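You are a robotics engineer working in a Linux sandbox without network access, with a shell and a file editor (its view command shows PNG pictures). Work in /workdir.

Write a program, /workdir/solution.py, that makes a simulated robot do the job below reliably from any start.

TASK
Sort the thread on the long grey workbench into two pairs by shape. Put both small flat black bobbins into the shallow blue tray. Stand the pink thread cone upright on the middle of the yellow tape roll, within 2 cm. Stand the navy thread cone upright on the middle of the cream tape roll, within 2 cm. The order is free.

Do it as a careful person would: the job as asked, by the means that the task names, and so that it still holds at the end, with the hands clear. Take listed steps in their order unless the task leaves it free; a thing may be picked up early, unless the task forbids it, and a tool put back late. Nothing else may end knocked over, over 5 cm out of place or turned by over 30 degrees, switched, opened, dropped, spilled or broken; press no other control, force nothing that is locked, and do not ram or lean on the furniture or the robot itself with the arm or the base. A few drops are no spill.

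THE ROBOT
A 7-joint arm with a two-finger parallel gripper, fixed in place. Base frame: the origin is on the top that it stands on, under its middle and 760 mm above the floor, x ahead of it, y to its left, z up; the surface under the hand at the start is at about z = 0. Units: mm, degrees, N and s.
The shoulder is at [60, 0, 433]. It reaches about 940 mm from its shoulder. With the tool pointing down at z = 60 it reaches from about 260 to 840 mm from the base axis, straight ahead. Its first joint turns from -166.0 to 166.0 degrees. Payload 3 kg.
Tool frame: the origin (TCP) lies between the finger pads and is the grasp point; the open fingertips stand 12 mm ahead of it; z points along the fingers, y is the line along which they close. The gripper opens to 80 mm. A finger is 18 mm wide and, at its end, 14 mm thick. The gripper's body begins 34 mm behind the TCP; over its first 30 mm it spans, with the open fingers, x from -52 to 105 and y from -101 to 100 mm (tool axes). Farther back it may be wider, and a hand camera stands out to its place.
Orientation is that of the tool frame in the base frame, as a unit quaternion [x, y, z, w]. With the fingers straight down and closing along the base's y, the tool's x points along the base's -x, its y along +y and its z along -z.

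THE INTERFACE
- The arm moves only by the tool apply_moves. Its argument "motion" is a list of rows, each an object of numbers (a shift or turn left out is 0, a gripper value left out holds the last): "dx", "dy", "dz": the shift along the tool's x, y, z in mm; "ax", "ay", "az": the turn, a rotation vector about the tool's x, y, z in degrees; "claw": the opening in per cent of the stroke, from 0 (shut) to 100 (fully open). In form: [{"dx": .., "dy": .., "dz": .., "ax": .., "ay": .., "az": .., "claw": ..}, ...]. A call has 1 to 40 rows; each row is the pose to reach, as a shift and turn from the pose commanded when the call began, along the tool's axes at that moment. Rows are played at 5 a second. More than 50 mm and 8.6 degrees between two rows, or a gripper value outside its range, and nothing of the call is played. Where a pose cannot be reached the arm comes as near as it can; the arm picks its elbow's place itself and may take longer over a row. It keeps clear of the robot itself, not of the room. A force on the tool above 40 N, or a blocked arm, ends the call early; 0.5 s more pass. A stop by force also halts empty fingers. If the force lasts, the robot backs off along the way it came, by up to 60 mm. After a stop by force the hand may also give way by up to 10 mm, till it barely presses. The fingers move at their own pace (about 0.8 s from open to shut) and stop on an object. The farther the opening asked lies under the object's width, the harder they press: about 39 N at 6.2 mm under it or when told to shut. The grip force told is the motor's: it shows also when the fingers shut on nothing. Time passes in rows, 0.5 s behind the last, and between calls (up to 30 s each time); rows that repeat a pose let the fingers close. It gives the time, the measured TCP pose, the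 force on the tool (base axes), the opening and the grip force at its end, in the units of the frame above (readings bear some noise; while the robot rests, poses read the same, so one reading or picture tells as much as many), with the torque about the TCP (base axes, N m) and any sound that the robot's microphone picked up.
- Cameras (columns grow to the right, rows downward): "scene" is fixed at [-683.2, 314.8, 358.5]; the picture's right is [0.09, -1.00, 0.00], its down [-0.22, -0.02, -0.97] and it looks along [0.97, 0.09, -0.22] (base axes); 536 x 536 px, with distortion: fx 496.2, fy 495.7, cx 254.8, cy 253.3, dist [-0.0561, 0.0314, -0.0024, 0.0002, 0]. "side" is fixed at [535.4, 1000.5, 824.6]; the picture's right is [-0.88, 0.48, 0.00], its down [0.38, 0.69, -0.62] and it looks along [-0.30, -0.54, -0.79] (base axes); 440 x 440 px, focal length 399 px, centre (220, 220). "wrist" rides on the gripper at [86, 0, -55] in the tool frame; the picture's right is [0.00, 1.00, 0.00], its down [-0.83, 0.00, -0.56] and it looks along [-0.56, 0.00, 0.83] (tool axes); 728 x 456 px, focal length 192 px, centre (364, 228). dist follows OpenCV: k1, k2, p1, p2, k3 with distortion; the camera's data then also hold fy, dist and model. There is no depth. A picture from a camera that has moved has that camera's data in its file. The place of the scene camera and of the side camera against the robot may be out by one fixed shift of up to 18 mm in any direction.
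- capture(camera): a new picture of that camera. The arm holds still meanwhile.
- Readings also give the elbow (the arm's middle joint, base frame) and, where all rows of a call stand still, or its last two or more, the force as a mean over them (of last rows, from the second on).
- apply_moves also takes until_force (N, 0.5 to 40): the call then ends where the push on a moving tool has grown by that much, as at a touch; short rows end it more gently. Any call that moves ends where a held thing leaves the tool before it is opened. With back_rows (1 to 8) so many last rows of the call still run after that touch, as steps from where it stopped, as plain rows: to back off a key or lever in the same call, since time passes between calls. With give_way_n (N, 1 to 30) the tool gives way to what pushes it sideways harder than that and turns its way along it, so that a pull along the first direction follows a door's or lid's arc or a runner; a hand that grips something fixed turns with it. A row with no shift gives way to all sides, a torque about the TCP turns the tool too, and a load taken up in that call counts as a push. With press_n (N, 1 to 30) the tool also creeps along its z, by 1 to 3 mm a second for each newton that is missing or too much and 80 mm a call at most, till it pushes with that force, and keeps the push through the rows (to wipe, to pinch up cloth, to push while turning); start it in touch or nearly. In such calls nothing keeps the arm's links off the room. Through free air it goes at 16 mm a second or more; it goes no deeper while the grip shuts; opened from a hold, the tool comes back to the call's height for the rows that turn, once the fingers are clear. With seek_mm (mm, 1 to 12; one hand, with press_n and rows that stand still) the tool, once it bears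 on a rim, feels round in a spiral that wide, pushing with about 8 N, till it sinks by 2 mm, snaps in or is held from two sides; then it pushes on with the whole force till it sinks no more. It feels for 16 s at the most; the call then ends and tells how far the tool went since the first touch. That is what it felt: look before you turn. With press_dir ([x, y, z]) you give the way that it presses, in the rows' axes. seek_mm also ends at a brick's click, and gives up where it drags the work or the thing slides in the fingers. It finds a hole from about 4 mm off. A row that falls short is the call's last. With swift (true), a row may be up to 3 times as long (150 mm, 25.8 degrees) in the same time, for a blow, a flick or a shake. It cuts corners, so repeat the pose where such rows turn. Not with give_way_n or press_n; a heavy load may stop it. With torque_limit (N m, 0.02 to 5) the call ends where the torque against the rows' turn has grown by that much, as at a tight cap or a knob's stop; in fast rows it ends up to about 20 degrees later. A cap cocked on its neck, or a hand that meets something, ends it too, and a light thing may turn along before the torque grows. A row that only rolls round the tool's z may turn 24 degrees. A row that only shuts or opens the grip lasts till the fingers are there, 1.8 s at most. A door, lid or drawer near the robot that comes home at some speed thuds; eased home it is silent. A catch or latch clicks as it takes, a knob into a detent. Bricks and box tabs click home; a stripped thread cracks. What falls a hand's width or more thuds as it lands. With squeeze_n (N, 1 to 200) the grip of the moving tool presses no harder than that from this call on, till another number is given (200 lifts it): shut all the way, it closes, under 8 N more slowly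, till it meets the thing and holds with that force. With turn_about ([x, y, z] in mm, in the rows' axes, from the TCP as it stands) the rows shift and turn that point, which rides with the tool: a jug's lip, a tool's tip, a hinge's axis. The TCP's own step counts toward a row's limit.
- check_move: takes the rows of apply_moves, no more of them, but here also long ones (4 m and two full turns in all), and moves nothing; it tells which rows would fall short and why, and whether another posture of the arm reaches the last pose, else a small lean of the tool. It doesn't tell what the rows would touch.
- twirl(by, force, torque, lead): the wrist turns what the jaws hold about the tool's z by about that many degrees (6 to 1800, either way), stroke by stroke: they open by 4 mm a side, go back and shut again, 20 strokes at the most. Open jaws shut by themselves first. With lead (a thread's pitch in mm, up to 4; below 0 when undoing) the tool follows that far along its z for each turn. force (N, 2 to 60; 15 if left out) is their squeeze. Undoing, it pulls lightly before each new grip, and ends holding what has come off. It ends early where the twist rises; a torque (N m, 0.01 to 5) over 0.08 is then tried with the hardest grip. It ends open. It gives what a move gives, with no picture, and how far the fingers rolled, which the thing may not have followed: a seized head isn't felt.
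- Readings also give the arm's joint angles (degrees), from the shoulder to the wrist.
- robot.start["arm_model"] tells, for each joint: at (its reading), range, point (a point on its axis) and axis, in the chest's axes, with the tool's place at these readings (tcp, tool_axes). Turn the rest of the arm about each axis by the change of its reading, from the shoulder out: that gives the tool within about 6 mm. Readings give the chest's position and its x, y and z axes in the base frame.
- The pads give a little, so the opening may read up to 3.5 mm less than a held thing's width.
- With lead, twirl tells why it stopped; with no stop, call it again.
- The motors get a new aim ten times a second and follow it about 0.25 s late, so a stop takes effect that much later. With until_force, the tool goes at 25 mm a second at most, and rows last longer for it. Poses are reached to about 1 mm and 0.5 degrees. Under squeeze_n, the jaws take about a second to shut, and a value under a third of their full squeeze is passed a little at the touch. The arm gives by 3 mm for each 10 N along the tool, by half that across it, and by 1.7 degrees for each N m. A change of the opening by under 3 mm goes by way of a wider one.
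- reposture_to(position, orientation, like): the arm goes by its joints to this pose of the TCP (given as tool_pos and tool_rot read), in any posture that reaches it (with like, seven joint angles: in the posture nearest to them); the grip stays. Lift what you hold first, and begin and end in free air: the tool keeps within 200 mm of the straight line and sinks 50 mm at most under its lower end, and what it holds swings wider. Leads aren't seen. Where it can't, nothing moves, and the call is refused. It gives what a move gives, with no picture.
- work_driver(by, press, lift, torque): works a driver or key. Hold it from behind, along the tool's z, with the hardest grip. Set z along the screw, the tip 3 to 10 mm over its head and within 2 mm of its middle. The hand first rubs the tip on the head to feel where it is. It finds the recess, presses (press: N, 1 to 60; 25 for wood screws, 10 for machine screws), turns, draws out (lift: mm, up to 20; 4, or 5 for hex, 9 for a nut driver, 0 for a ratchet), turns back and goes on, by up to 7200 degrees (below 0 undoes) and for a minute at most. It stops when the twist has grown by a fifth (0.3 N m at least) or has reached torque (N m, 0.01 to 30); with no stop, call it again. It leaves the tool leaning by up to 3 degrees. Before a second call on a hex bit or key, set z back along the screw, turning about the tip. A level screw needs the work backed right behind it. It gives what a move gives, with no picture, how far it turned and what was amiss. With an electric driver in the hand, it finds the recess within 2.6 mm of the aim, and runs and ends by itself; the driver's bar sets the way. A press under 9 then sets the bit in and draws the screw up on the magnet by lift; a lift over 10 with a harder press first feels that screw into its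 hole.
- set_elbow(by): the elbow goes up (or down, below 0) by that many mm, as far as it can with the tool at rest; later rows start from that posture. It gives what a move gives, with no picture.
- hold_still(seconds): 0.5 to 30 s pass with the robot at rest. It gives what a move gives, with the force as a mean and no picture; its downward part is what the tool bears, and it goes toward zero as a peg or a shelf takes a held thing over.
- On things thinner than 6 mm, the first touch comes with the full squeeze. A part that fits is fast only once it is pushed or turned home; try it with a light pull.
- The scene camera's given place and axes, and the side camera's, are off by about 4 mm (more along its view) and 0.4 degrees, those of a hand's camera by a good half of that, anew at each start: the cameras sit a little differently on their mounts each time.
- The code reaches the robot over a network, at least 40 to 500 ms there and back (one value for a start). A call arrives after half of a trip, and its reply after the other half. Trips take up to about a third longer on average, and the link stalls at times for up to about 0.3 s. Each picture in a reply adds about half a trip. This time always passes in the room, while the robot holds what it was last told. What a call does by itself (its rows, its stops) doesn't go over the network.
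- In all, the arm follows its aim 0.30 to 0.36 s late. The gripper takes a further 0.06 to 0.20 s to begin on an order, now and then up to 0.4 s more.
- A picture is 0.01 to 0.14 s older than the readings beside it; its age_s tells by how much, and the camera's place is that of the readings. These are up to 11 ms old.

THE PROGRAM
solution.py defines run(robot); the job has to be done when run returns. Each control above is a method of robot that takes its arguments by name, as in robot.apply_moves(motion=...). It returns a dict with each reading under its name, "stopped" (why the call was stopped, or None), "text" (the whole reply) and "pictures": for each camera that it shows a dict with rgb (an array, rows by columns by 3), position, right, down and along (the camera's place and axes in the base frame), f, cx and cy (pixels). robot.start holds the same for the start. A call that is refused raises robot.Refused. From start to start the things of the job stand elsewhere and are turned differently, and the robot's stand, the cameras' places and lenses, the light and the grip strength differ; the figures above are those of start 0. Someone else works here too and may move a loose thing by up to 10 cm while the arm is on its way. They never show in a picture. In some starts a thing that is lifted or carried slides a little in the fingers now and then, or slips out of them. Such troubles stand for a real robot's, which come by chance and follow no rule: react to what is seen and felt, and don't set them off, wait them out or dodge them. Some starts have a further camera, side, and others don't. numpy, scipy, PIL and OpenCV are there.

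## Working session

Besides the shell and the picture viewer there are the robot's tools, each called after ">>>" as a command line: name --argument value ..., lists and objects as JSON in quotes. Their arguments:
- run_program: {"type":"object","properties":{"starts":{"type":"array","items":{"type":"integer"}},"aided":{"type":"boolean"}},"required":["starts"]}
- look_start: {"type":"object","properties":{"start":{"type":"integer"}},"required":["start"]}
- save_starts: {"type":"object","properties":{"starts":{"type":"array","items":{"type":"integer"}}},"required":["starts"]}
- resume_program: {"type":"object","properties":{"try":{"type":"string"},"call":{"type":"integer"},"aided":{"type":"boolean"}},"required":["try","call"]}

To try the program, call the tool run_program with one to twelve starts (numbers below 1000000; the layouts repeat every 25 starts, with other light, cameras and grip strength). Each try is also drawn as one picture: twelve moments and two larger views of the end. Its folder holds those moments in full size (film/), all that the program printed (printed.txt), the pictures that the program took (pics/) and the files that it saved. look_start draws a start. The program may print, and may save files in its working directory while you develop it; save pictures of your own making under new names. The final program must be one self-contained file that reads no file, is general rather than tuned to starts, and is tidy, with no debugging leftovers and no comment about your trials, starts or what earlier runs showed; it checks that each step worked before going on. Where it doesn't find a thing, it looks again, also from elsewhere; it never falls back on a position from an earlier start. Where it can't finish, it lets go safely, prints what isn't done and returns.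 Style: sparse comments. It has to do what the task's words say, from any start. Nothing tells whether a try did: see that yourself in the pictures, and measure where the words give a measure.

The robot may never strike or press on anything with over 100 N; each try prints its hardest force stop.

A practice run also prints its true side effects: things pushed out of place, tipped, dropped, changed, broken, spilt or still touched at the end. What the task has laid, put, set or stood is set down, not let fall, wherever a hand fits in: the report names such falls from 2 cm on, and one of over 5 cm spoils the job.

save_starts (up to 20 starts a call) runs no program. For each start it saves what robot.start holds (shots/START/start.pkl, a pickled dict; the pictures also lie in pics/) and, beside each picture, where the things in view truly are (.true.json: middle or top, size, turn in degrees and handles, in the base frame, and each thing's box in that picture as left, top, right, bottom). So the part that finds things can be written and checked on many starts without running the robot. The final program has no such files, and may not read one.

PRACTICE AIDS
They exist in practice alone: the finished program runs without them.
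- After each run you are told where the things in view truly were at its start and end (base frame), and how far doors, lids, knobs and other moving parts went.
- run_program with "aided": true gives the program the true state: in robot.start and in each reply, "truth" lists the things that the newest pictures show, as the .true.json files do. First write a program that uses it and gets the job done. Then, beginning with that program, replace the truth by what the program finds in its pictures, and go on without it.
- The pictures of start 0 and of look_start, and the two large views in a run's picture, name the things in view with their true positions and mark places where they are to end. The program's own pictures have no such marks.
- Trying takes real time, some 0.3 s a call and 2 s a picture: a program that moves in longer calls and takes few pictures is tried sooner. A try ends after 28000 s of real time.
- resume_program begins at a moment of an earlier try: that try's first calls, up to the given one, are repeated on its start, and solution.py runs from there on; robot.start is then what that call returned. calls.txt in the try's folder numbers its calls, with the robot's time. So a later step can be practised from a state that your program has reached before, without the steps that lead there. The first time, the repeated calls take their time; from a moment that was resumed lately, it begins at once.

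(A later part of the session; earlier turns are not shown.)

View /workdir/pics/z.png

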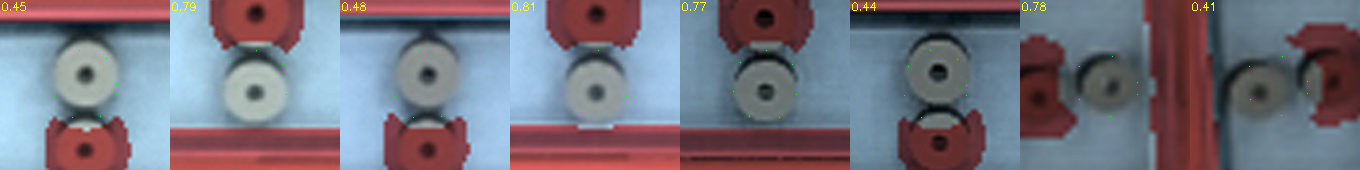

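```bash
cd /workdir/dev && cat build.sh && wc -l p*.py harness.py && cat p0_head.py p1_vision.py
```

```text
#!/bin/bash
cd /workdir/dev; cat p0_head.py p1_vision.py p2_plan.py p3_act.py > sol.py; cat sol.py "$@" > ../solution.py; python3 -m py_compile ../solution.py; rm -rf ../__pycache__
  191 p0_head.py
  458 p1_vision.py
  286 p2_plan.py
  532 p3_act.py
   73 harness.py
 1540 total
"""Sorts the thread: both bobbins into the tray, each cone upright on its tape roll."""
import collections
import functools
import heapq
import itertools

import cv2
import numpy as np
from scipy.ndimage import map_coordinates
from scipy.optimize import minimize
from scipy.spatial.transform import Rotation

UP = np.array([0.0, 0.0, 1.0])
SHOULDER = np.array([60.0, 0.0, 433.0])
PLATE = np.array([[-200.0, -132.0, 68.0], [147.0, 217.0, 101.0]])
BOBBINS = ("first bobbin", "second bobbin")
ROLL_FOR = {"pink cone": "yellow roll", "navy cone": "cream roll"}

# Outlines of the round things as (radius, height) rings.
THREAD = ((28.0, 9.0), (31.4, 12.3), (22.8, 103.7), (13.0, 106.3))
PROFILE = {
    "pink cone": THREAD,
    "navy cone": THREAD,
    "yellow roll": ((38.7, 0.5), (38.7, 14.0)),
    "cream roll": ((42.7, 0.5), (42.7, 45.0)),
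    "spool": ((13.0, 0.5), (14.0, 43.0)),
    "first bobbin": ((11.0, 0.0), (11.0, 10.0)),
    "second bobbin": ((11.0, 0.0), (11.0, 10.0)),
}
CONE_CORE = ((28.0, 0.0), (13.0, 106.3), (12.5, 116.4))
HOLE = {"yellow roll": 26.5, "cream roll": 29.5}
TRAY_HALF = np.array([54.5, 37.5])
TRAY_FLOOR, TRAY_RIM = 4.0, 16.0
PAD = ((-8.9, 39.8, -5.4), (8.9, 48.8, 9.1))
COLOURED = ("yellow roll", "cream roll", "pink cone", "navy cone", "tray", "spool")
SEEN, HIDDEN, GONE = "seen", "hidden", "gone"

# The way out from behind the stand's post: hand places with headings, then joint angles.
ROUND_THE_POST = ((-130, 375, 25), (-220, 350, 55), (-320, 240, 100), (-350, 60, 150))
OVER_THE_BASE = ((150, -25, 35, 155, 15, 50, 0), (155, -50, 30, 140, 8, 55, 0), (155, -65, 25, 115, 0, 50, 0),
                 (155, -60, 0, 105, 0, -10, 0), (70, -60, 0, 105, 0, -10, 0), (70, -65, 0, 115, 0, 50, 0),
                 (70, -60, 0, 135, 0, 100, 0), (70, -10, 0, 137, 0, 70, 0))


# Geometry

def norm(v):
    return np.linalg.norm(v, axis=-1)


def ramp(x, zero, one):
    return np.clip((x - zero) / (one - zero), 0.0, 1.0)


def wrap(degrees, low=-180.0):
    return (degrees - low) % 360.0 + low


def direction(degrees):
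    angle = np.radians(degrees)
    return np.stack([np.cos(angle), np.sin(angle), 0.0 * angle], -1)


def angle_of(v):
    return np.degrees(np.arctan2(v[..., 1], v[..., 0]))


def bearing(point):
    return angle_of(point[..., :2] - SHOULDER[:2])


def radius_of(point):
    return norm(point[..., :2] - SHOULDER[:2])


def turn(axis, degrees):
    return Rotation.from_euler(axis, degrees, degrees=True).as_matrix()


def ring(radius, height, count=60):
    return radius * direction(np.arange(count) * 360.0 / count) + height * UP


def corners(low, high):
    return np.array(list(itertools.product(*zip(low, high))), float)


def corner_distance(a, b):
    return np.hypot(np.maximum(a, 0), np.maximum(b, 0)) + np.minimum(np.maximum(a, b), 0)


def box_distance(points, low, high):
    beyond = np.maximum(low - points, points - high)
    return corner_distance(beyond[..., 0], beyond[..., 1])


def in_work_area(point):
    return 130 < radius_of(point) < 1050 and abs(bearing(point)) < 140


def top_of(roll):
    return roll.foot + roll.height * UP


class Thing:
    """A thing's pose: the middle of its foot, and its axes."""

    def __init__(self, name, foot, axes=None):
        self.name = name
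        self.foot = np.array(foot, float)
        self.axes = np.eye(3) if axes is None else axes
        self.is_cone = name in ROLL_FOR
        self.doubt = 20.0

    @classmethod
    def lying(cls, name, middle, heading):
        droop, height, half = (4.8, 23.8, 58.2) if name in ROLL_FOR else (0.0, 11.0, 5.0)
        axes = turn("z", heading) @ turn("y", 90.0 + droop)
        return cls(name, np.r_[middle[:2], height] - half * axes[:, 2], axes)

    @property
    def axis(self):
        return self.axes[:, 2]

    @property
    def height(self):
        if self.is_cone:
            return CONE_CORE[-1][1]
        return TRAY_RIM if self.name == "tray" else PROFILE[self.name][-1][1]

    @property
    def middle(self):
        return self.foot + self.axis * self.height / 2

    @property
    def bottom(self):
        return self.body(whole=True)[:, 2].min()

    @property
    def top(self):
        return self.body(whole=True)[:, 2].max()

    @property
    def tilt(self):
        return np.degrees(np.arccos(np.clip(self.axis[2], -1, 1)))

    def placed(self, points):
        return self.foot + points @ self.axes.T

    def body(self, whole=False):
        """Points whose hull is the coloured part, or the whole."""
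        if self.name == "tray":
            round_off = ring(1.0, 0.0, 24) @ turn("z", 7.5)
            core = np.sign(round_off) * np.r_[TRAY_HALF - 7.0, 0.0]
            return self.placed(np.vstack([core + 5 * round_off + UP, core + 7 * round_off + 15.5 * UP]))
        rings = PROFILE[self.name] + (CONE_CORE if whole and self.is_cone else ())
        return self.placed(np.vstack([ring(*r) for r in rings]))

    def outlines(self, eye):
        """Convex outlines as seen from the eye, each with the side on which the thing's colour lies."""
        outlines = [(self.body(), 1.0)]
        if self.name in HOLE:
            outlines.append((self.placed(ring(HOLE[self.name], self.height)), -1.0))
        elif self.is_cone and (eye - self.foot) @ self.axis > self.height:
            outlines.append((self.placed(np.vstack([ring(*r) for r in CONE_CORE[1:]])), -1.0))
        return outlines

    def moved(self, shift, spin=(0.0, 0.0, 0.0), about=None):
        about = self.middle if about is None else about
        spin = Rotation.from_rotvec(spin, degrees=True).as_matrix()
        return type(self)(self.name, about + shift + spin @ (self.foot - about), spin @ self.axes)

    def distance(self, points):
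        local = (points - self.foot) @ self.axes
        z = local[..., 2]
        if self.name == "tray":
            side = np.abs(box_distance(local[..., :2], 3 - TRAY_HALF, TRAY_HALF - 3)) - 3
        else:
            radii, heights = zip(*PROFILE[self.name][:3])
            side = np.hypot(local[..., 0], local[..., 1]) - np.interp(z, heights, radii)
        return corner_distance(side, np.maximum(-z, z - self.height))


class Pads(Thing):
    """The dark pads of the open fingers."""

    height = 0.0

    def outlines(self, eye):
        return [(self.placed(corners(*PAD) * [1, side, 1]), 1.0) for side in (1, -1)]


# Seeing

def log_colour(rgb):
    """Redness, blueness and lightness."""
    log = np.log(rgb + 6.0)
    return log[..., 0] - log[..., 1], log[..., 2] - log[..., 1], log[..., 1]


class View:
    """One picture with its camera and a likelihood map for each colour."""

    def __init__(self, picture, hand=None):
        self.rgb = np.asarray(picture["rgb"], np.float32)
        self.size = self.rgb.shape[:2]
        self.position = np.array(picture["position"], float)
        self.axes = np.array([picture["right"], picture["down"], picture["along"]], float)
        self.focal = np.array([picture["f"], picture.get("fy") or picture["f"]], float)
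        self.centre = np.array([picture["cx"], picture["cy"]], float) - 0.5
        self.dist = np.zeros(5) if picture.get("dist") is None else np.array(picture["dist"], float)
        self.hand = hand
        self.soft = cv2.GaussianBlur(self.rgb, (0, 0), 0.7)
        self.maps = {}
        self.robot_mask = np.zeros(self.size, np.uint8)

    def project(self, points):
        local = (points - self.position) @ self.axes.T
        xy = local[..., :2] / np.maximum(local[..., 2:], 5.0)
        r2 = np.minimum((xy ** 2).sum(-1, keepdims=True), 1.0)
        return xy * (1 + self.dist[0] * r2 + self.dist[1] * r2 ** 2) * self.focal + self.centre

    def rays(self, pixels):
        xy = (pixels - self.centre) / self.focal
        r2 = np.minimum((xy ** 2).sum(-1, keepdims=True), 1.0)
        xy = xy / (1 + self.dist[0] * r2 + self.dist[1] * r2 ** 2)
        return xy @ self.axes[:2] + self.axes[2]

    def ground(self, pixels, height):
        rays = self.rays(pixels)
        return self.position + rays * (height - self.position[2]) / np.minimum(rays[..., 2:], -1e-3)

    def mm_per_pixel(self, point):
        return max((point - self.position) @ self.axes[2], 5.0) / self.focal[0]

    def paint(self, mask, points, grow=0, value=1):
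        hull = cv2.convexHull(np.round(np.clip(self.project(points), -2e4, 2e4) * 8).astype(np.int32))
        cv2.fillConvexPoly(mask, hull, value, shift=3)
        if grow:
            cv2.polylines(mask, [hull], True, value, 2 * grow + 1, shift=3)
        return mask

    def sample(self, image, pixels):
        return map_coordinates(image, [pixels[..., 1], pixels[..., 0]], order=1, mode="nearest", output=float)

    def shows(self, pixels, hidden):
        inside = np.all((pixels > 1) & (pixels < np.array(self.size[::-1]) - 2), -1)
        return inside & (self.sample(hidden, pixels) < 0.01)

    def mask_robot(self):
        mask = np.zeros(self.size, np.uint8)
        self.paint(mask, corners(*PLATE))
        if self.hand is not None:
            tcp, axes, gap = self.hand
            for side in (1, -1):
                tip = corners((-10, side * (gap / 2 - 1), -7), (10, side * (gap / 2 + 16), 13))
                root = corners((-12, side * (gap / 2 + 6), -38), (12, side * (gap / 2 + 28), -24))
                self.paint(mask, tcp + np.vstack([tip, root]) @ axes.T, 2)
            mask[int(self.project(tcp + axes @ [21.0, 0.0, -32.0])[1]):] = 1
        self.robot_mask = mask

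    def grey_pixels(self):
        self.mask_robot()
        pixels = np.mgrid[0:self.size[1]:6, 0:self.size[0]:6].reshape(2, -1).T
        colour = np.stack(log_colour(self.soft[pixels[:, 1], pixels[:, 0]]), 1)
        radius = radius_of(self.ground(pixels, 0.0))
        free = self.robot_mask[pixels[:, 1], pixels[:, 0]] == 0
        return colour[free & (radius > 250) & (radius < 950) & (norm(colour[:, :2] + 0.03) < 0.2)]

    def classify(self, tint):
        """Makes the colour maps, given the tint that the bench has in this camera."""
        grey = self.grey_pixels()
        bench = grey[norm(grey[:, :2] - tint) < 0.04]
        balanced = self.soft / np.exp([tint[0], 0.0, tint[1]], dtype=np.float32)
        red, blue, light = log_colour(balanced)
        light = light - np.median(bench[:, 2] if len(bench) > 30 else light)
        self.maps = {
            "pink cone": ramp(red, 0.08, 0.16) * ramp(red, 0.5, 0.4) * ramp(np.abs(blue), 0.15, 0.09),
            "navy cone": ramp(blue + 1.2 * red, 0.02, 0.07) * ramp(blue, 0.06, 0.12) * ramp(blue, 0.6, 0.48)
            * ramp(light, -0.4, -0.65),
            "yellow roll": ramp(-blue - 1.6 * red, 0.03, 0.12) * ramp(-blue, 0.25, 0.33) * ramp(red, 0.08, 0.13)
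            * ramp(red, 0.45, 0.35),
            "cream roll": ramp(-blue - red, 0.035, 0.075) * ramp(red - blue, 0.11, 0.19) * ramp(-blue, 0.42, 0.32)
            * ramp(red, 0.19, 0.15),
            "tray": ramp(blue - red, 0.16, 0.26) * ramp(-red, 0.07, 0.12) * ramp(blue, 0.42, 0.32)
            * ramp(blue + 1.5 * red, 0.06, 0.0),
            "spool": ramp(red, 0.13, 0.19) * ramp(-blue - 0.5 * red, 0.0, 0.06) * ramp(blue + 2.2 * red, -0.05, 0.1),
            "pads": ramp(light, -0.7, -1.1),
            "bench": ramp(np.hypot(red, blue), 0.11, 0.07) * ramp(light, -1.5, -1.2),
            "neutral": ramp(np.hypot(red + 0.03, blue - 0.05), 0.24, 0.15),
            "light": light,
            "blueness": balanced[..., 2] - balanced[..., 0],
        }

    def area_of(self, points, grow=0):
        return self.paint(np.zeros(self.size, np.uint8), points, grow)

    def hidden(self, thing, others):
        """The pixels in which the robot or a nearer thing may cover this thing; round a bobbin, also clutter."""
        mask = self.robot_mask.copy()
        own = self.area_of(thing.body(), 1)
        for other in others:
            if (other.middle - self.position) @ self.axes[2] < 0:
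                continue
            apart = norm((other.middle - thing.middle)[:2])
            cover = self.area_of(other.body(whole=True), 2)
            if other.name == "tray" or other.name in BOBBINS:
                in_front = other.name in BOBBINS and thing.name == "tray"
            elif apart < 30:
                in_front = other.middle[2] > thing.middle[2]
            else:
                in_front = (other.foot[2] > thing.height
                            or norm((other.middle - self.position)[:2]) < norm((thing.middle - self.position)[:2]))
            if other.name in HOLE:
                self.paint(cover, other.outlines(self.position)[1][0], value=0)
            elif other.name == "tray" and thing.name in BOBBINS and in_tray(thing.middle, other):
                floor, mouth = (self.area_of(other.placed(corners(np.r_[wall - TRAY_HALF, z], np.r_[TRAY_HALF - wall, z])))
                                for wall, z in ((7.0, TRAY_FLOOR), (4.0, TRAY_RIM)))
                mask |= 1 - mouth
                cover = 1 - floor
            if in_front:
                mask |= cover
            elif thing.name in BOBBINS and (apart > 15 or other.name == "tray"):
                mask |= cover > own
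        return mask


def bench_tint(views):
    """The bench is the brighter and warmer of the greys around the work."""
    grey = np.vstack([view.grey_pixels() for view in views])
    if len(grey) < 20:
        return np.array([-0.01, -0.06])
    grey = grey[grey[:, 2] >= np.percentile(grey[:, 2], 40)]
    return np.median(grey[grey[:, 1] <= np.percentile(grey[:, 1], 80), :2], axis=0)


def outline_points(view, points):
    """Evenly spread points of a convex outline, with their outward normals in the picture."""
    pixels = view.project(points)
    order = cv2.convexHull(pixels.astype(np.float32), returnPoints=False)[:, 0]
    order = np.r_[order, order[0]]
    sides = np.diff(pixels[order], axis=0)
    run = np.r_[0.0, np.cumsum(norm(sides) + 1e-9)]
    count = int(np.clip(run[-1] / 2.5, 16, 120))
    at = (np.arange(count) + 0.5) * run[-1] / count
    side = np.searchsorted(run, at) - 1
    share = ((at - run[side]) / np.diff(run)[side])[:, None]
    spots = points[order[side]] * (1 - share) + points[order[side + 1]] * share
    normals = sides[side][:, ::-1] * [1, -1] / np.diff(run)[side, None]
    return spots, normals


def find_edges(view, thing, hidden, span):
    """For points of the outline: how far along the normal the colour's edge lies, and how clear it is."""
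    parts = [(outline_points(view, points), sign) for points, sign in thing.outlines(view.position)]
    spots = np.vstack([part[0] for part, _ in parts])
    normals = np.vstack([part[1] * sign for part, sign in parts])
    offsets = np.arange(-span - 3.0, span + 3.01, 0.5)
    pixels = view.project(spots)[:, None] + normals[:, None] * offsets[:, None]
< truncated lines 369-375 >
...ets / span) ** 2), 1)
    peak = strength ** 2 * (np.abs(offsets - offsets[best, None]) < 1.1) + 1e-12
    return spots, normals, (peak @ offsets) / peak.sum(1), fall[np.arange(len(best)), best]


def edge_match(thing, view, hidden, span=2):
    _, _, miss, clear = find_edges(view, thing, hidden, span)
    return np.mean(clear * np.exp(-2 * (miss / span) ** 2))


def fit(thing, views, masks, free, reaches=(14.0, 10.0, 7.0, 4.0, 2.5, 2.0, 2.0)):
    """Moves a thing till its outline lies on the edges; free lists which of x, y, z and the turns may change."""
    for reach in reaches:
        matrix, vector = 0.02 * np.eye(len(free)), np.zeros(len(free))
        for view, hidden in zip(views, masks):
            span = np.round(np.clip(reach / view.mm_per_pixel(thing.middle), 2, 24))
            spots, normals, miss, weight = find_edges(view, thing, hidden, span)
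            weight = weight / (1 + (miss / (0.35 * span)) ** 2)
            flows = [np.eye(3)[k] if k < 3 else np.radians(np.cross(np.eye(3)[k - 3], spots - thing.middle))
                     for k in free]
            slopes = np.array([((view.project(spots + flow) - view.project(spots)) * normals).sum(1)
                               for flow in flows])
            matrix += (slopes * weight) @ slopes.T
            vector += (slopes * weight) @ miss
        step = np.zeros(6)
        step[list(free)] = np.linalg.solve(matrix, vector)
        step *= reach / max(norm(step), reach)
        thing = thing.moved(step[:3], step[3:])
    return thing


def fit_in_hand(cone, view):
    """Fits a cone between the fingers, which may have slid or swung since it was last seen."""
    tcp, axes, _ = view.hand
    mask, reaches = view.robot_mask, (4.0, 3.0, 2.0, 2.0, 1.5)
    starts = [cone.moved(-slide * UP).moved(0.0, swing * axes[:, 1], tcp)
              for slide in (0, -4, 4, 8, 12, 16, 21, 26) for swing in (0, -5, 5, -11, 11, -18, 18)]
    starts = [cone] + sorted(starts[1:], key=lambda start: -edge_match(start, view, mask, 8))[:3]
    fits = [fit(start, [view], [mask], range(6), reaches) for start in starts]
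    return max(fits, key=lambda pose: edge_match(pose, view, mask) - 0.002 * norm(pose.foot - cone.foot))


def colour_match(thing, view, hidden):
    """How well the colour fills the outline and ends there, and how much of the thing is in view."""
    pixels = view.project(thing.body())
    area = cv2.contourArea(cv2.convexHull(pixels.astype(np.float32)))
    if (thing.middle - view.position) @ view.axes[2] < 30 or area < 10:
        return 0.0, 0.0
    inside = view.area_of(thing.body())
    outside = view.area_of(thing.body(), int(max(3, 1 + 0.1 * np.sqrt(area)))) > view.area_of(thing.body(), 1)
    seen = min(1.0, np.count_nonzero(inside > hidden) / area)
    for hole, _ in thing.outlines(view.position)[1:]:
        view.paint(inside, hole, value=0)
    inner, outer = view.maps[thing.name][inside > hidden], view.maps[thing.name][outside > hidden]
    if min(len(inner), len(outer)) < 8:
        return 0.0, 0.0
    return inner.mean() - outer.mean(), seen


def bobbin_patch(thing, view, hidden):
    """Returns a function that tells how well a bobbin's pose explains the pixels here, and the share in view."""
    rim = view.project(thing.body())
    seen = view.shows(rim, hidden).mean()
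    if seen < 0.45 or (thing.middle - view.position) @ view.axes[2] < 30:
        return None, 0.0
    near = np.vstack([ring(18.0, z, 20) for z in (-7.0, 7.0)])
    rows, columns = np.nonzero(view.area_of(thing.middle + near @ thing.axes.T, 1) > hidden)
    thin = max(1, len(rows) // 900)
    rows, columns = rows[::thin], columns[::thin]
    plain = np.maximum(view.maps["neutral"], view.maps["tray"])[rows, columns] > 0.3
    if plain.sum() < max(20, 0.6 * len(plain)):
        return (lambda pose: 0.0), seen
    rows, columns = rows[plain], columns[plain]
    pixels = np.c_[columns, rows].astype(float)
    rays = view.rays(pixels)
    values = np.c_[view.rgb[rows, columns].mean(1), 1.5 * view.maps["blueness"][rows, columns]]
    mean = values[:, 0].mean()
    values = values - values.mean(0)
    backdrop = np.c_[np.ones(len(values)), (pixels - pixels.mean(0)) / pixels.std(0).mean()]
    spread = np.var(values - backdrop @ np.linalg.lstsq(backdrop, values, rcond=None)[0], axis=0).sum()
    grain = (0.025 * mean) ** 2 + 0.5
    soft = 0.5 * view.mm_per_pixel(thing.middle)

    def explain(pose):
        eye, sight = (view.position - pose.foot) @ pose.axes, rays @ pose.axes
        sight = sight[:, :2] / np.where(np.abs(sight[:, 2:]) < 1e-4, 1e-4, sight[:, 2:])
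        near_face, far_face = (eye[:2] + sight * (z - eye[2]) for z in ((10, 0) if eye[2] > 5 else (0, 10)))
        across = far_face - near_face
        share = np.clip(-(near_face * across).sum(1) / ((across ** 2).sum(1) + 1e-9), 0, 1)
        off_face, off_body, off_back = norm(near_face), norm(near_face + share[:, None] * across), norm(far_face)
        body, face, hole, through = (0.5 + 0.5 * np.tanh(inside / (2 * soft))
                                     for inside in (11 - off_body, 11 - off_face, 3 - off_face, 3 - off_back))
        shade = np.exp(-np.maximum(off_back - 11, 0) / 6) * (1 - body)
        glare = (face - hole)[:, None] * near_face / 11
        basis = np.c_[body - face + hole, face - hole, backdrop * (1 - body)[:, None], shade, glare, hole * through]
        stiffness = np.diag([1e-3] * 6 + [10.0] * 3)
        levels = np.linalg.solve(basis.T @ basis + stiffness, basis.T @ values)
        left = np.mean((values - basis @ levels) ** 2, axis=0).sum()
        dark, flange, around = levels[:3, 0] + mean
        darker = ramp(dark / max(flange, around, 1.0), 0.85, 0.55)
        greyer = ramp((levels[2, 1] - levels[1, 1]) / (mean + 1.0), 0.15, 0.35)
        return (1 - (left + grain) / (spread + grain)) * max(darker, greyer)

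    return explain, seen


def match(thing, view, hidden):
    if thing.name not in BOBBINS:
        return colour_match(thing, view, hidden)
    explain, seen = bobbin_patch(thing, view, hidden)
    return (explain(thing) if seen else 0.0), seen


def fit_bobbin(thing, views, masks):
    patches = [explain for explain, seen in (bobbin_patch(thing, *pair) for pair in zip(views, masks)) if seen]
    free = np.eye(6)[[0, 1]] if thing.tilt < 45 else np.diag([1.0, 1, 0, 0, 0, 8])[[0, 1, 5]]

    def posed(step):
        return thing.moved(*np.split(step @ free, 2))

    def cost(step):
        pose = posed(step)
        return -sum(explain(pose) for explain in patches)

    if not patches:
        return thing
    first = min((np.pad(s, (0, len(free) - 2)) for s in itertools.product((0, -3.5, 3.5, -7, 7), repeat=2)), key=cost)
    if cost(first) > -0.15:
        return thing
    simplex = first + np.vstack([np.zeros(len(free)), 2 * np.eye(len(free))])
    options = {"initial_simplex": simplex, "xatol": 0.1, "fatol": 0.01, "maxfev": 70}
    return posed(minimize(cost, first, method="Nelder-Mead", options=options).x)


def in_tray(point, tray, margin=0.0):
    return bool(np.all(np.abs((point - tray.foot) @ tray.axes)[:2] < TRAY_HALF - margin))


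def bobbin_spots(view):
    """Places on the bench where the picture has a small dark feature."""
    light = view.maps["light"]
    pixels = np.dstack(np.meshgrid(np.arange(view.size[1]), np.arange(view.size[0]))).astype(float)
    width = 22.0 * view.focal[0] / ((view.ground(pixels, 8.0) - view.position) @ view.axes[2])
    dark = np.zeros_like(light)
    for size in (65, 33, 17, 9):
        dark = np.where(width < size * 0.8, cv2.morphologyEx(light, cv2.MORPH_BLACKHAT, np.ones((size, size))), dark)
    dark = dark * view.maps["neutral"] * (view.robot_mask == 0)
    support = np.maximum(view.maps["bench"], view.maps["tray"])
    peaks = (dark > 0.22) & (dark == cv2.dilate(dark, np.ones((5, 5))))
    spots = []
    for spot in view.ground(pixels[peaks], 8.0)[np.argsort(-dark[peaks])]:
        spot = spot * [1, 1, 0]
        if in_work_area(spot) and all(norm(spot - other) > 9 for other in spots):
            around = view.project(spot + ring(26.0, 4.0, 24))
            if view.sample(support, around).mean() > 0.45:
                spots.append(spot)
    return spots[:40]


def guesses(name, view, others):
    """Rough poses for a thing from the blobs of its colour."""
    if name in BOBBINS:
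        return [Thing(name, spot) for spot in bobbin_spots(view)]
    blobs = ((view.maps[name] > 0.5) & (view.robot_mask == 0)).astype(np.uint8)
    blobs = cv2.morphologyEx(blobs, cv2.MORPH_OPEN, np.ones((2, 2)))
    contours = cv2.findContours(blobs, cv2.RETR_EXTERNAL, cv2.CHAIN_APPROX_NONE)[0]
    half = Thing(name, np.zeros(3)).height / 2
    found = []
    for contour in contours:
        area = cv2.contourArea(cv2.convexHull(contour))
        if area < 20:
            continue
        pixels = contour[:, 0].astype(float)
        (x, y), (length, width), heading = cv2.minAreaRect(view.ground(pixels, half)[:, :2].astype(np.float32))
        heading += 90 * (width > length)
        if name in ROLL_FOR:
            x, y, _ = view.ground(pixels.mean(0), half)
        guess = Thing(name, [x, y, 0.0], turn("z", heading))
        expected = cv2.contourArea(cv2.convexHull(view.project(guess.body()).astype(np.float32)))
        if not in_work_area(guess.foot) or not 0.25 * expected < area < 3.0 * expected:
            continue
        poses = [guess]
        if guess.is_cone:
            poses += [Thing(name, roll.foot + roll.height * UP) for roll in others
                      if roll.name in HOLE and norm(roll.foot - guess.foot) < 40 + 2 * roll.height]
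            middle = np.array(cv2.minAreaRect(view.ground(pixels, 26.0)[:, :2].astype(np.float32))[0])
            poses += [Thing.lying(name, middle, heading + k) for k in range(0, 360, 60)]
        found.append((abs(np.log(area / expected)), poses))
    return [pose for _, poses in sorted(found, key=lambda item: item[0])[:4] for pose in poses]


def settle(guess, views, others, loose=False):
    """Fits a guess to the views; returns the pose, its score and how much of it was seen in all."""
    masks = [view.hidden(guess, others) for view in views]
    if guess.name in BOBBINS:
        floor = TRAY_FLOOR * any(other.name == "tray" and in_tray(guess.middle, other) for other in others)
        thing = fit_bobbin(guess.moved((floor - guess.bottom) * UP), views, masks)
    elif loose:
        thing = fit(guess, views, masks, range(6), (7.0, 5.0, 4.0, 2.5, 2.0, 2.0))
    else:
        thing = fit(guess, views, masks, (0, 1, 5) if guess.name == "tray" or guess.tilt > 45 else (0, 1))
    scores, seen = np.array([match(thing, view, view.hidden(thing, others)) for view in views]).T
    if seen.sum() == 0 or not in_work_area(thing.middle):
        return thing, 0.0, seen.sum()
    grain = np.array([view.mm_per_pixel(thing.middle) for view in views])
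    slant = np.array([norm(thing.middle - view.position) / max(view.position[2], 1.0) for view in views])
    thing.doubt = np.min(grain * slant / np.maximum(seen, 0.01) ** 2)
    return thing, np.average(scores, weights=seen ** 2 / grain), seen.sum()


def search(name, views, others, found):
    """Adds the poses at which the views show such a thing to a list of (pose, score, seen)."""
    for view in views:
        for guess in guesses(name, view, others):
            taken = [thing for thing, score, _ in found if score > 0.85]
            taken += [other for other in others if other.name in BOBBINS and name in BOBBINS]
            if any(norm((guess.middle - thing.middle)[:2]) < (13 if name in BOBBINS else 60) for thing in taken):
                continue
            results = [settle(guess, [view], others)]
            if name in BOBBINS and len(views) > 1 and 0.3 < results[0][1] < 0.7:
                results += [settle(Thing.lying(name, results[0][0].middle, heading), [view], others)
                            for heading in (0, 60, 120)]
            for thing, score, seen in results:
                if score > (0.4 if thing.tilt < 45 else 0.6):
                    found.append(settle(thing, views, others) if len(views) > 1 else (thing, score, seen))


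def collides(thing, others):
    if thing.name == "tray":
        return False
    probe = np.vstack([thing.middle, thing.placed(ring(PROFILE[thing.name][0][0], 6.0, 12))])
    return any(other.distance(probe).min() < -3.5 for other in others if not (other.is_cone and thing.name in HOLE))


def locate(name, views, others, old=None):
    """The most likely pose of a thing: the old one itself if that place is out of sight, None if it is empty."""
    def stayed(thing):
        return old is not None and norm(thing.middle - old.middle) < 6

    def rank(result):
        thing, score, seen = result
        return score + 0.1 * min(seen, 1.5) + (0.12 * stayed(thing) if thing.tilt < 45 else -0.06)

    def convincing(thing, score, seen):
        if stayed(thing):
            return score > 0.45 and seen > 0.1
        if score < 0.62 + 0.06 * (seen < 1.5) or collides(thing, others):
            return False
        if len(views) == 1 and old is not None:
            shift = norm(thing.middle - old.middle)
            return shift < 150 and seen > (0.8 if name in BOBBINS else 0.1 + min(0.3, shift / 100))
        nearest = min((norm(other.middle - thing.middle) for other in others), default=0.0)
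        return seen > 1.2 or (seen > 0.8 and score > 0.75 and nearest < 400)

    found = [] if old is None else [settle(old, views, others)]
    if not any(seen > 0.1 and score > (0.55 if name in BOBBINS and stayed(thing) else 0.75)
               for thing, score, seen in found):
        search(name, views, others, found)
    for thing, score, seen in sorted(found, key=rank, reverse=True):
        if thing.is_cone and seen > 1.5 and score > 0.45:
            free, free_score, _ = settle(thing, views, others, loose=True)
            if free_score > score and (norm(free.axis - thing.axis) > 0.1 or abs(free.foot[2] - thing.foot[2]) > 7):
                thing, score = free, free_score * (-8 < free.foot[2] < 80)
        if convincing(thing, score, seen):
            return thing
    if old is None:
        return None
    seen = max(match(old, view, view.hidden(old, others))[1] for view in views)
    return old if seen < (0.8 if name in BOBBINS else 0.3) else None


def mount_error(views):
    """How far the wrist camera sits from its given place, in tool axes, going by the open fingers' pads."""
    errors = []
    for view in views:
        tcp, axes, _ = view.hand
        nothing = np.zeros(view.size, np.uint8)
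        pads = fit(Pads("pads", tcp, axes), [view], [nothing], (0, 1, 2))
        errors.append((find_edges(view, pads, nothing, 2)[3].mean(), (tcp - pads.foot) @ axes))
    clearest = max(clear for clear, _ in errors)
    if clearest < 0.25:
        return np.zeros(3)
    return np.median([error for clear, error in errors if clear > 0.8 * clearest], axis=0)
```

```bash
cd /workdir/dev && cat p2_plan.py
```

```text
# Planning. A hand pose is (x, y, z, heading, lean, tilt): the wrist camera looks along the heading,
# the tilt turns the fingers toward it, and the lean turns them about it.

def tool_axes(pose):
    return turn("ZXY", pose[..., 3:] * [1, 1, -1] + [0, 0, 180])


def pose_of(position, axes):
    heading, lean, pitch = Rotation.from_matrix(axes).as_euler("ZXY", degrees=True).T
    heading = wrap(heading, bearing(position) - 135.0)
    return np.concatenate([position, np.stack([heading, lean, wrap(180.0 - pitch)], -1)], -1)


def at_height(pose, height):
    pose = pose.copy()
    pose[..., 2] = height
    return pose


def shifted(pose, shift):
    return pose + np.r_[shift, 0.0, 0.0, 0.0]


def in_hand(thing, pose):
    axes = tool_axes(pose)
    return Thing(thing.name, (thing.foot - pose[:3]) @ axes, axes.T @ thing.axes)


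def in_room(thing, pose):
    axes = tool_axes(pose)
    return Thing(thing.name, pose[:3] + axes @ thing.foot, axes @ thing.axes)


def between(poses, step, twist):
    """Poses along the straight legs of a path, without its first."""
    path = []
    for start, end in zip(poses, poses[1:]):
        change = end - start
        count = int(max(1, np.ceil(norm(change[:3]) / step), np.ceil(norm(change[3:]) / twist)))
        path.extend(np.linspace(start, end, count + 1)[1:])


def shell(low, high, spacing=11.0):
    lines = [np.linspace(a, b, int(np.ceil((b - a) / spacing)) + 1) for a, b in zip(low, high)]
    points = np.array(list(itertools.product(*lines)))
    return points[np.any((points == low) | (points == high), 1)]


@functools.lru_cache(None)
def hand_points(gap):
    """Points on the fingers, and on the body with its camera, in tool axes."""
    finger = np.vstack([shell((-9, gap / 2, -6), (9, gap / 2 + 14, 12), 7.0),
                        corners((-10, gap / 2 + 12, -17), (10, gap / 2 + 20, -17)),
                        corners((-11, gap / 2 + 12, -34), (11, gap / 2 + 26, -25))])
    palm = shell((-17, -101, -102), (17, 101, -34))
    palm = palm[np.isin(palm[:, 2], np.unique(palm[:, 2])[[0, 3, 5, -1]])]
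    palm[:, 0] *= np.interp(palm[:, 2], (-102, -34), (1.6, 1.0))
    camera = shell((-14, -14, -14), (14, 14, 14), 14.0) @ turn("y", 34.0) + [88, 0, -67]
    return (np.vstack([finger, finger * [1, -1, 1]]),
            np.vstack([palm, camera, [[60, 0, -72], [42, 0, -80]], shell((-53, -16, -84), (-28, 16, -44), 16.0)]))


def arm_shape(poses):
    """How much reach is to spare at each pose, and balls that enclose the wrist and the forearm."""
    upper, fore = 326.6, 392.8
    axes = tool_axes(poses)
    ahead = axes[..., 2]
    back = poses[:, :3] - 207.0 * ahead
    left = np.cross(back - SHOULDER, ahead)
    left /= norm(left)[:, None] + 1e-9
    wrist = back + 88.0 * np.cross(left, ahead)
    span = norm(wrist - SHOULDER)
    line = (wrist - SHOULDER) / span[:, None]
    at_wrist = np.arccos(np.clip((fore ** 2 + span ** 2 - upper ** 2) / (2 * fore * span), -1, 1))
    bend = np.degrees(np.arccos(np.clip((line * ahead).sum(1), -1, 1)) - at_wrist) - 12.1
    roll = poses[:, 3] - bearing(poses)
    spare = np.min([718.0 - span, span - 218.0, 2 * (bend + 29.0), 2 * (roll + 108.0), 2 * (207.0 - roll)], 0)
    to_elbow = np.cross(line, left) * np.sin(at_wrist)[:, None] - line * np.cos(at_wrist)[:, None]
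    balls = [(poses[:, :3] + axes @ centre, size) for centre, size in
             (([0, 0, -135], 52), ([0, -55, -128], 36), ([0, 70, -108], 26), ([0, 0, -205], 60))]
    balls += [(wrist + up * to_elbow + side * left, size) for up, side, size in
              ((0, 0, 60), (0, 65, 58), (75, 85, 50), (150, 60, 60), (220, 0, 65))]
    return spare, np.stack([centre for centre, _ in balls], 1), np.array([size for _, size in balls], float)


def clearances(poses, gap, things, load=None):
    """For each pose, the least distance from the bench, the robot's stand and each thing."""
    fingers, body = hand_points(gap)
    local = np.vstack([fingers, body] + ([] if load is None else [load.body(whole=True)[::4]]))
    _, centres, sizes = arm_shape(poses)
    points = np.concatenate([poses[:, None, :3] + local @ tool_axes(poses).transpose(0, 2, 1), centres], 1)
    sizes = np.r_[np.zeros(len(local)), sizes]
    xy, z = points[..., :2], points[..., 2]
    low = z - sizes
    bench = np.where(low[:, :len(fingers)].min(1) < -0.5, -1.0, low[:, len(fingers):].min(1))
    plate = corner_distance(box_distance(xy, PLATE[0, :2], PLATE[1, :2]), z - PLATE[1, 2])
    socket = corner_distance(box_distance(xy, np.array([-100, -95]), np.array([75, 95])), z - 210.0)
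    column = np.where(z < 430.0, radius_of(points) - 78.0, np.inf)
    post = norm(xy - [-165.0, 165.0]) - 50.0
    distances = [np.min([plate, socket, column, post], 0)] + [thing.distance(points) for thing in things]
    return np.stack([bench] + [(distance - sizes).min(1) for distance in distances], 1)


def crowding(clear):
    penalty = 14.0 / np.clip(clear, 1.0, 50.0) - 14.0 / 50.0
    return np.where(clear.min(-1) > 2.0, penalty.sum(-1), np.inf)


def pose_costs(poses, gap, things):
    """How awkward each pose is when come to from above; infinite if it can't be taken."""
    spare = np.minimum(arm_shape(poses)[0], arm_shape(at_height(poses, np.maximum(poses[:, 2] + 55, 100)))[0])
    able = spare > 0
    roll = poses[:, 3] - bearing(poses)
    costs = (8.0 / (np.clip(spare, 0, 40) + 3) + (poses[:, 5] / 40) ** 2 + (poses[:, 4] / 15) ** 2
             + 0.5 * np.abs(roll) / 180)
    costs[~able] = np.inf
    if able.any():
        costs[able] += crowding(clearances(poses[able], gap, things))
    return costs


def opening_for(thing):
    if thing.is_cone:
        return 80.0 if thing.tilt < 45 else 68.0
    return 36.0


def grasps(thing):
    """Hand poses that hold the thing between the pads."""
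    if thing.is_cone:
        tilts = np.arange(-45, 46, 7.5) if thing.tilt < 20 else np.arange(-127.5, 128, 7.5)
        heading, tilt = np.array(list(itertools.product(np.arange(0, 360, 7.5), tilts))).T
        slope = np.radians(np.minimum(np.abs(tilt), 85.0))
        depth = np.maximum(52.0, 109.0 - (30.5 - 20.5 * np.sin(slope)) / np.cos(slope))
        lie = turn("ZY", [angle_of(thing.axis), thing.tilt])
        axes = lie @ turn("ZY", np.c_[heading, 180.0 - tilt])
        keep = (axes[:, 2, 2] < -0.5) & (np.abs(axes[:, 2, 1]) < 0.4)
        return pose_of(thing.foot + depth[keep, None] * thing.axis, axes[keep])
    headings = np.arange(0, 360, 7.5) if thing.tilt < 45 else angle_of(thing.axis) + np.arange(0, 360, 90)
    holds = [(tilt, 0.0) for tilt in (0, -10, 10, -20, 20, -28, 28, -35, -40, -45)] + [(0, -4.0), (0, 4.0)]
    heading, tilt, off_centre = np.array([(heading, *hold) for heading in headings for hold in holds]).T
    sin, cos = np.sin(np.radians(tilt)), np.cos(np.radians(tilt))
    position = thing.middle + (off_centre - 2.0 * sin)[:, None] * direction(heading)
    position[:, 2] = thing.bottom + 12.2 * cos + 9.0 * np.abs(sin) + 0.8
    return pose_of(position, turn("ZY", np.c_[heading, 180.0 - tilt]))


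def stance(thing, pose, upright):
    """In tool axes: the point of a held thing that is set on a spot, and the way that is up then."""
    if upright:
        point, up = thing.foot, thing.axis
    else:
        point, up = np.r_[thing.middle[:2], max(0.0, thing.bottom)], UP
    axes = tool_axes(pose)
    return (point - pose[:3]) @ axes, up @ axes


def set_downs(point, up, spots, headings):
    pitch = np.degrees(np.arctan2(-up[0], up[2]))
    lean = np.degrees(np.arcsin(up[1]))
    axes = turn("ZXY", [(heading, lean, pitch) for heading in headings])
    return np.vstack([pose_of(spot - axes @ point, axes) for spot in spots])


class Goal:
    """Spots where a thing may be set down: on a support, or on the bench if that is None."""

    def __init__(self, name, support, spots, upright, gap):
        self.name, self.support, self.spots, self.upright, self.gap = name, support, spots, upright, gap

    @classmethod
    def final(cls, name, things):
        if name in ROLL_FOR:
            return cls(name, ROLL_FOR[name], [top_of(things[ROLL_FOR[name]])], True, 80.0)
        slots = [(x, y, TRAY_FLOOR) for x, y in ((-17, -9), (17, 9), (-17, 9), (17, -9), (0, -14), (0, 14),
                                                 (-30, 0), (30, 0))]
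        return cls(name, "tray", things["tray"].placed(np.array(slots)), False, 29.0)

    def options(self, thing, pose, others):
        """The poses, best first, with their costs, at which a thing held like this can be set down."""
        poses = set_downs(*stance(thing, pose, self.upright), self.spots,
                          np.arange(0, 360, 7.5 if len(self.spots) == 1 else 15))
        costs = pose_costs(poses, self.gap, others)
        load = in_hand(thing, pose)
        if self.support == "tray":
            middles = poses[:, :3] + tool_axes(poses) @ load.middle
            costs += 0.3 * crowding(np.stack([other.distance(middles) - 11.0 for other in others], 1))
        elif thing.is_cone and not self.upright:
            outward = ((tool_axes(poses) @ load.axis) * direction(bearing(poses))).sum(1)
            costs += 3.0 * (1.0 + outward)
        order = np.argsort(costs)[:np.isfinite(costs).sum()]
        return poses[order], costs[order]


def apart_from(things, name):
    return [thing for thing in things.values() if thing.name != name]


def plans(goal, things):
    """Ways to bring a thing to its goal, as (cost, grasp, set-down), the best first."""
    thing, others = things[goal.name], apart_from(things, goal.name)
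    poses = grasps(thing)
    costs = pose_costs(poses, opening_for(thing), others)
    if not thing.is_cone:
        costs += 0.4 * norm(poses[:, :2] - thing.middle[:2])
    endings, found = {}, []
    for index in np.argsort(costs)[:np.isfinite(costs).sum()]:
        if found and len(endings) > 3 and costs[index] > min(plan[0] for plan in found) - 0.7 * min(
                ending[1][0] for ending in endings.values() if len(ending[1])):
            break
        key = tuple(np.round(np.concatenate(stance(thing, poses[index], goal.upright)), 2))
        if key not in endings:
            endings[key] = goal.options(thing, poses[index], others)
        ends, end_costs = endings[key]
        if len(ends):
            found.append((costs[index] + end_costs[0], poses[index], ends[0]))
    return sorted(found, key=lambda plan: plan[0])


def best_order(names, things):
    """The order of the jobs in which the cones are least in the way."""
    @functools.lru_cache(None)
    def cost(name, standing):
        world = {**things, **{cone: Thing(cone, top_of(things[ROLL_FOR[cone]])) for cone in standing}}
        found = plans(Goal.final(name, world), world)
        return found[0][0] if found else 100.0

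    def total(order):
        return sum(cost(name, frozenset(order[:k]) & frozenset(ROLL_FOR)) * (1 - 0.001 * k) - 0.1 * k * names.index(name)
                   for k, name in enumerate(order))

    return min(itertools.permutations(names), key=total) if len(names) > 1 else names


def depth_in(area, points):
    return np.array([cv2.pointPolygonTest(area, (float(x), float(y)), True) for x, y in points[:, :2]])


def route(start, end, gap, things, area, load=None):
    """A path up, across and down to the end. A load stays low, over the bench and away from other things."""
    change = end - start
    vias = [shifted(pose, 80.0 * direction(angle_of(change) + k)) for pose in (start, end) for k in range(0, 360, 60)]
    vias += [shifted(start + change / 2, side * direction(angle_of(change) + 90.0)) for side in range(-180, 181, 60)]
    passed = [thing for thing in things if min(norm(thing.middle[:2] - p[:2]) for p in (start, end)) > 35]
    margins = np.full(2 + len(things), 10.0)
    least_spare = min(0.0, arm_shape(start[None])[0][0]) - 4.0
    queue, reached, ticket = [], set(), itertools.count()

    def risk(leg):
        poses = between([leg[0]] + leg, 18.0, 9.0)
        if arm_shape(poses)[0].min() < least_spare:
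            return np.inf
        clear = clearances(poses, gap, things, load) - margins
        cost = np.inf if clear.min() < 0 else 0.3 * (ramp(clear, 14.0, 0.0) ** 2).sum()
        if load is None:
            return cost + 0.1 * ramp(depth_in(area, poses), -60, -120).sum() * (norm(leg[-1][:2] - end[:2]) > 1)
        middles = poses[:, :3] + tool_axes(poses) @ load.middle
        return cost + 0.3 * ramp(depth_in(area, middles), 0, -60).sum() + sum(
            0.25 * ramp(thing.distance(at_height(middles, thing.middle[2])), 20 + load.height / 2, 0).sum()
            for thing in passed)

    def offer(cost, height, way, checked):
        if np.isfinite(cost):
            heapq.heappush(queue, (cost + norm(way[-1][:2] - end[:2]) / 300, next(ticket), cost, height, way, checked))

    margins[1] = min(margins[1], clearances(np.array([start, end]), gap, [], load)[:, 1].min() - 6.0)
    lowest = end[2] if load is not None else max(min(start[2], end[2]), 150.0 * (norm(change[:2]) > 15))
    for rise in (0, 12, 28, 45, 65, 95, 130, 170):
        offer(rise / (150 if load is None else 25), lowest + rise, [at_height(start, max(lowest + rise, start[2]))], False)
    while queue:
        _, _, cost, height, way, checked = heapq.heappop(queue)
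        node = (height, len(way) > 1, *way[-1])
        if node in reached:
            continue
        last = at_height(end, max(height, end[2]))
        if not checked:
            offer(cost + risk(way[-2:]), height, way, True)
        elif len(way) > 1 and np.array_equal(way[-1], last):
            return way + [end]
        else:
            reached.add(node)
            for pose in [last] + [at_height(via, height) for via in vias]:
                offer(cost + 0.1 + norm(pose[:2] - way[-1][:2]) / 300, height, way + [pose], False)
    return None
```

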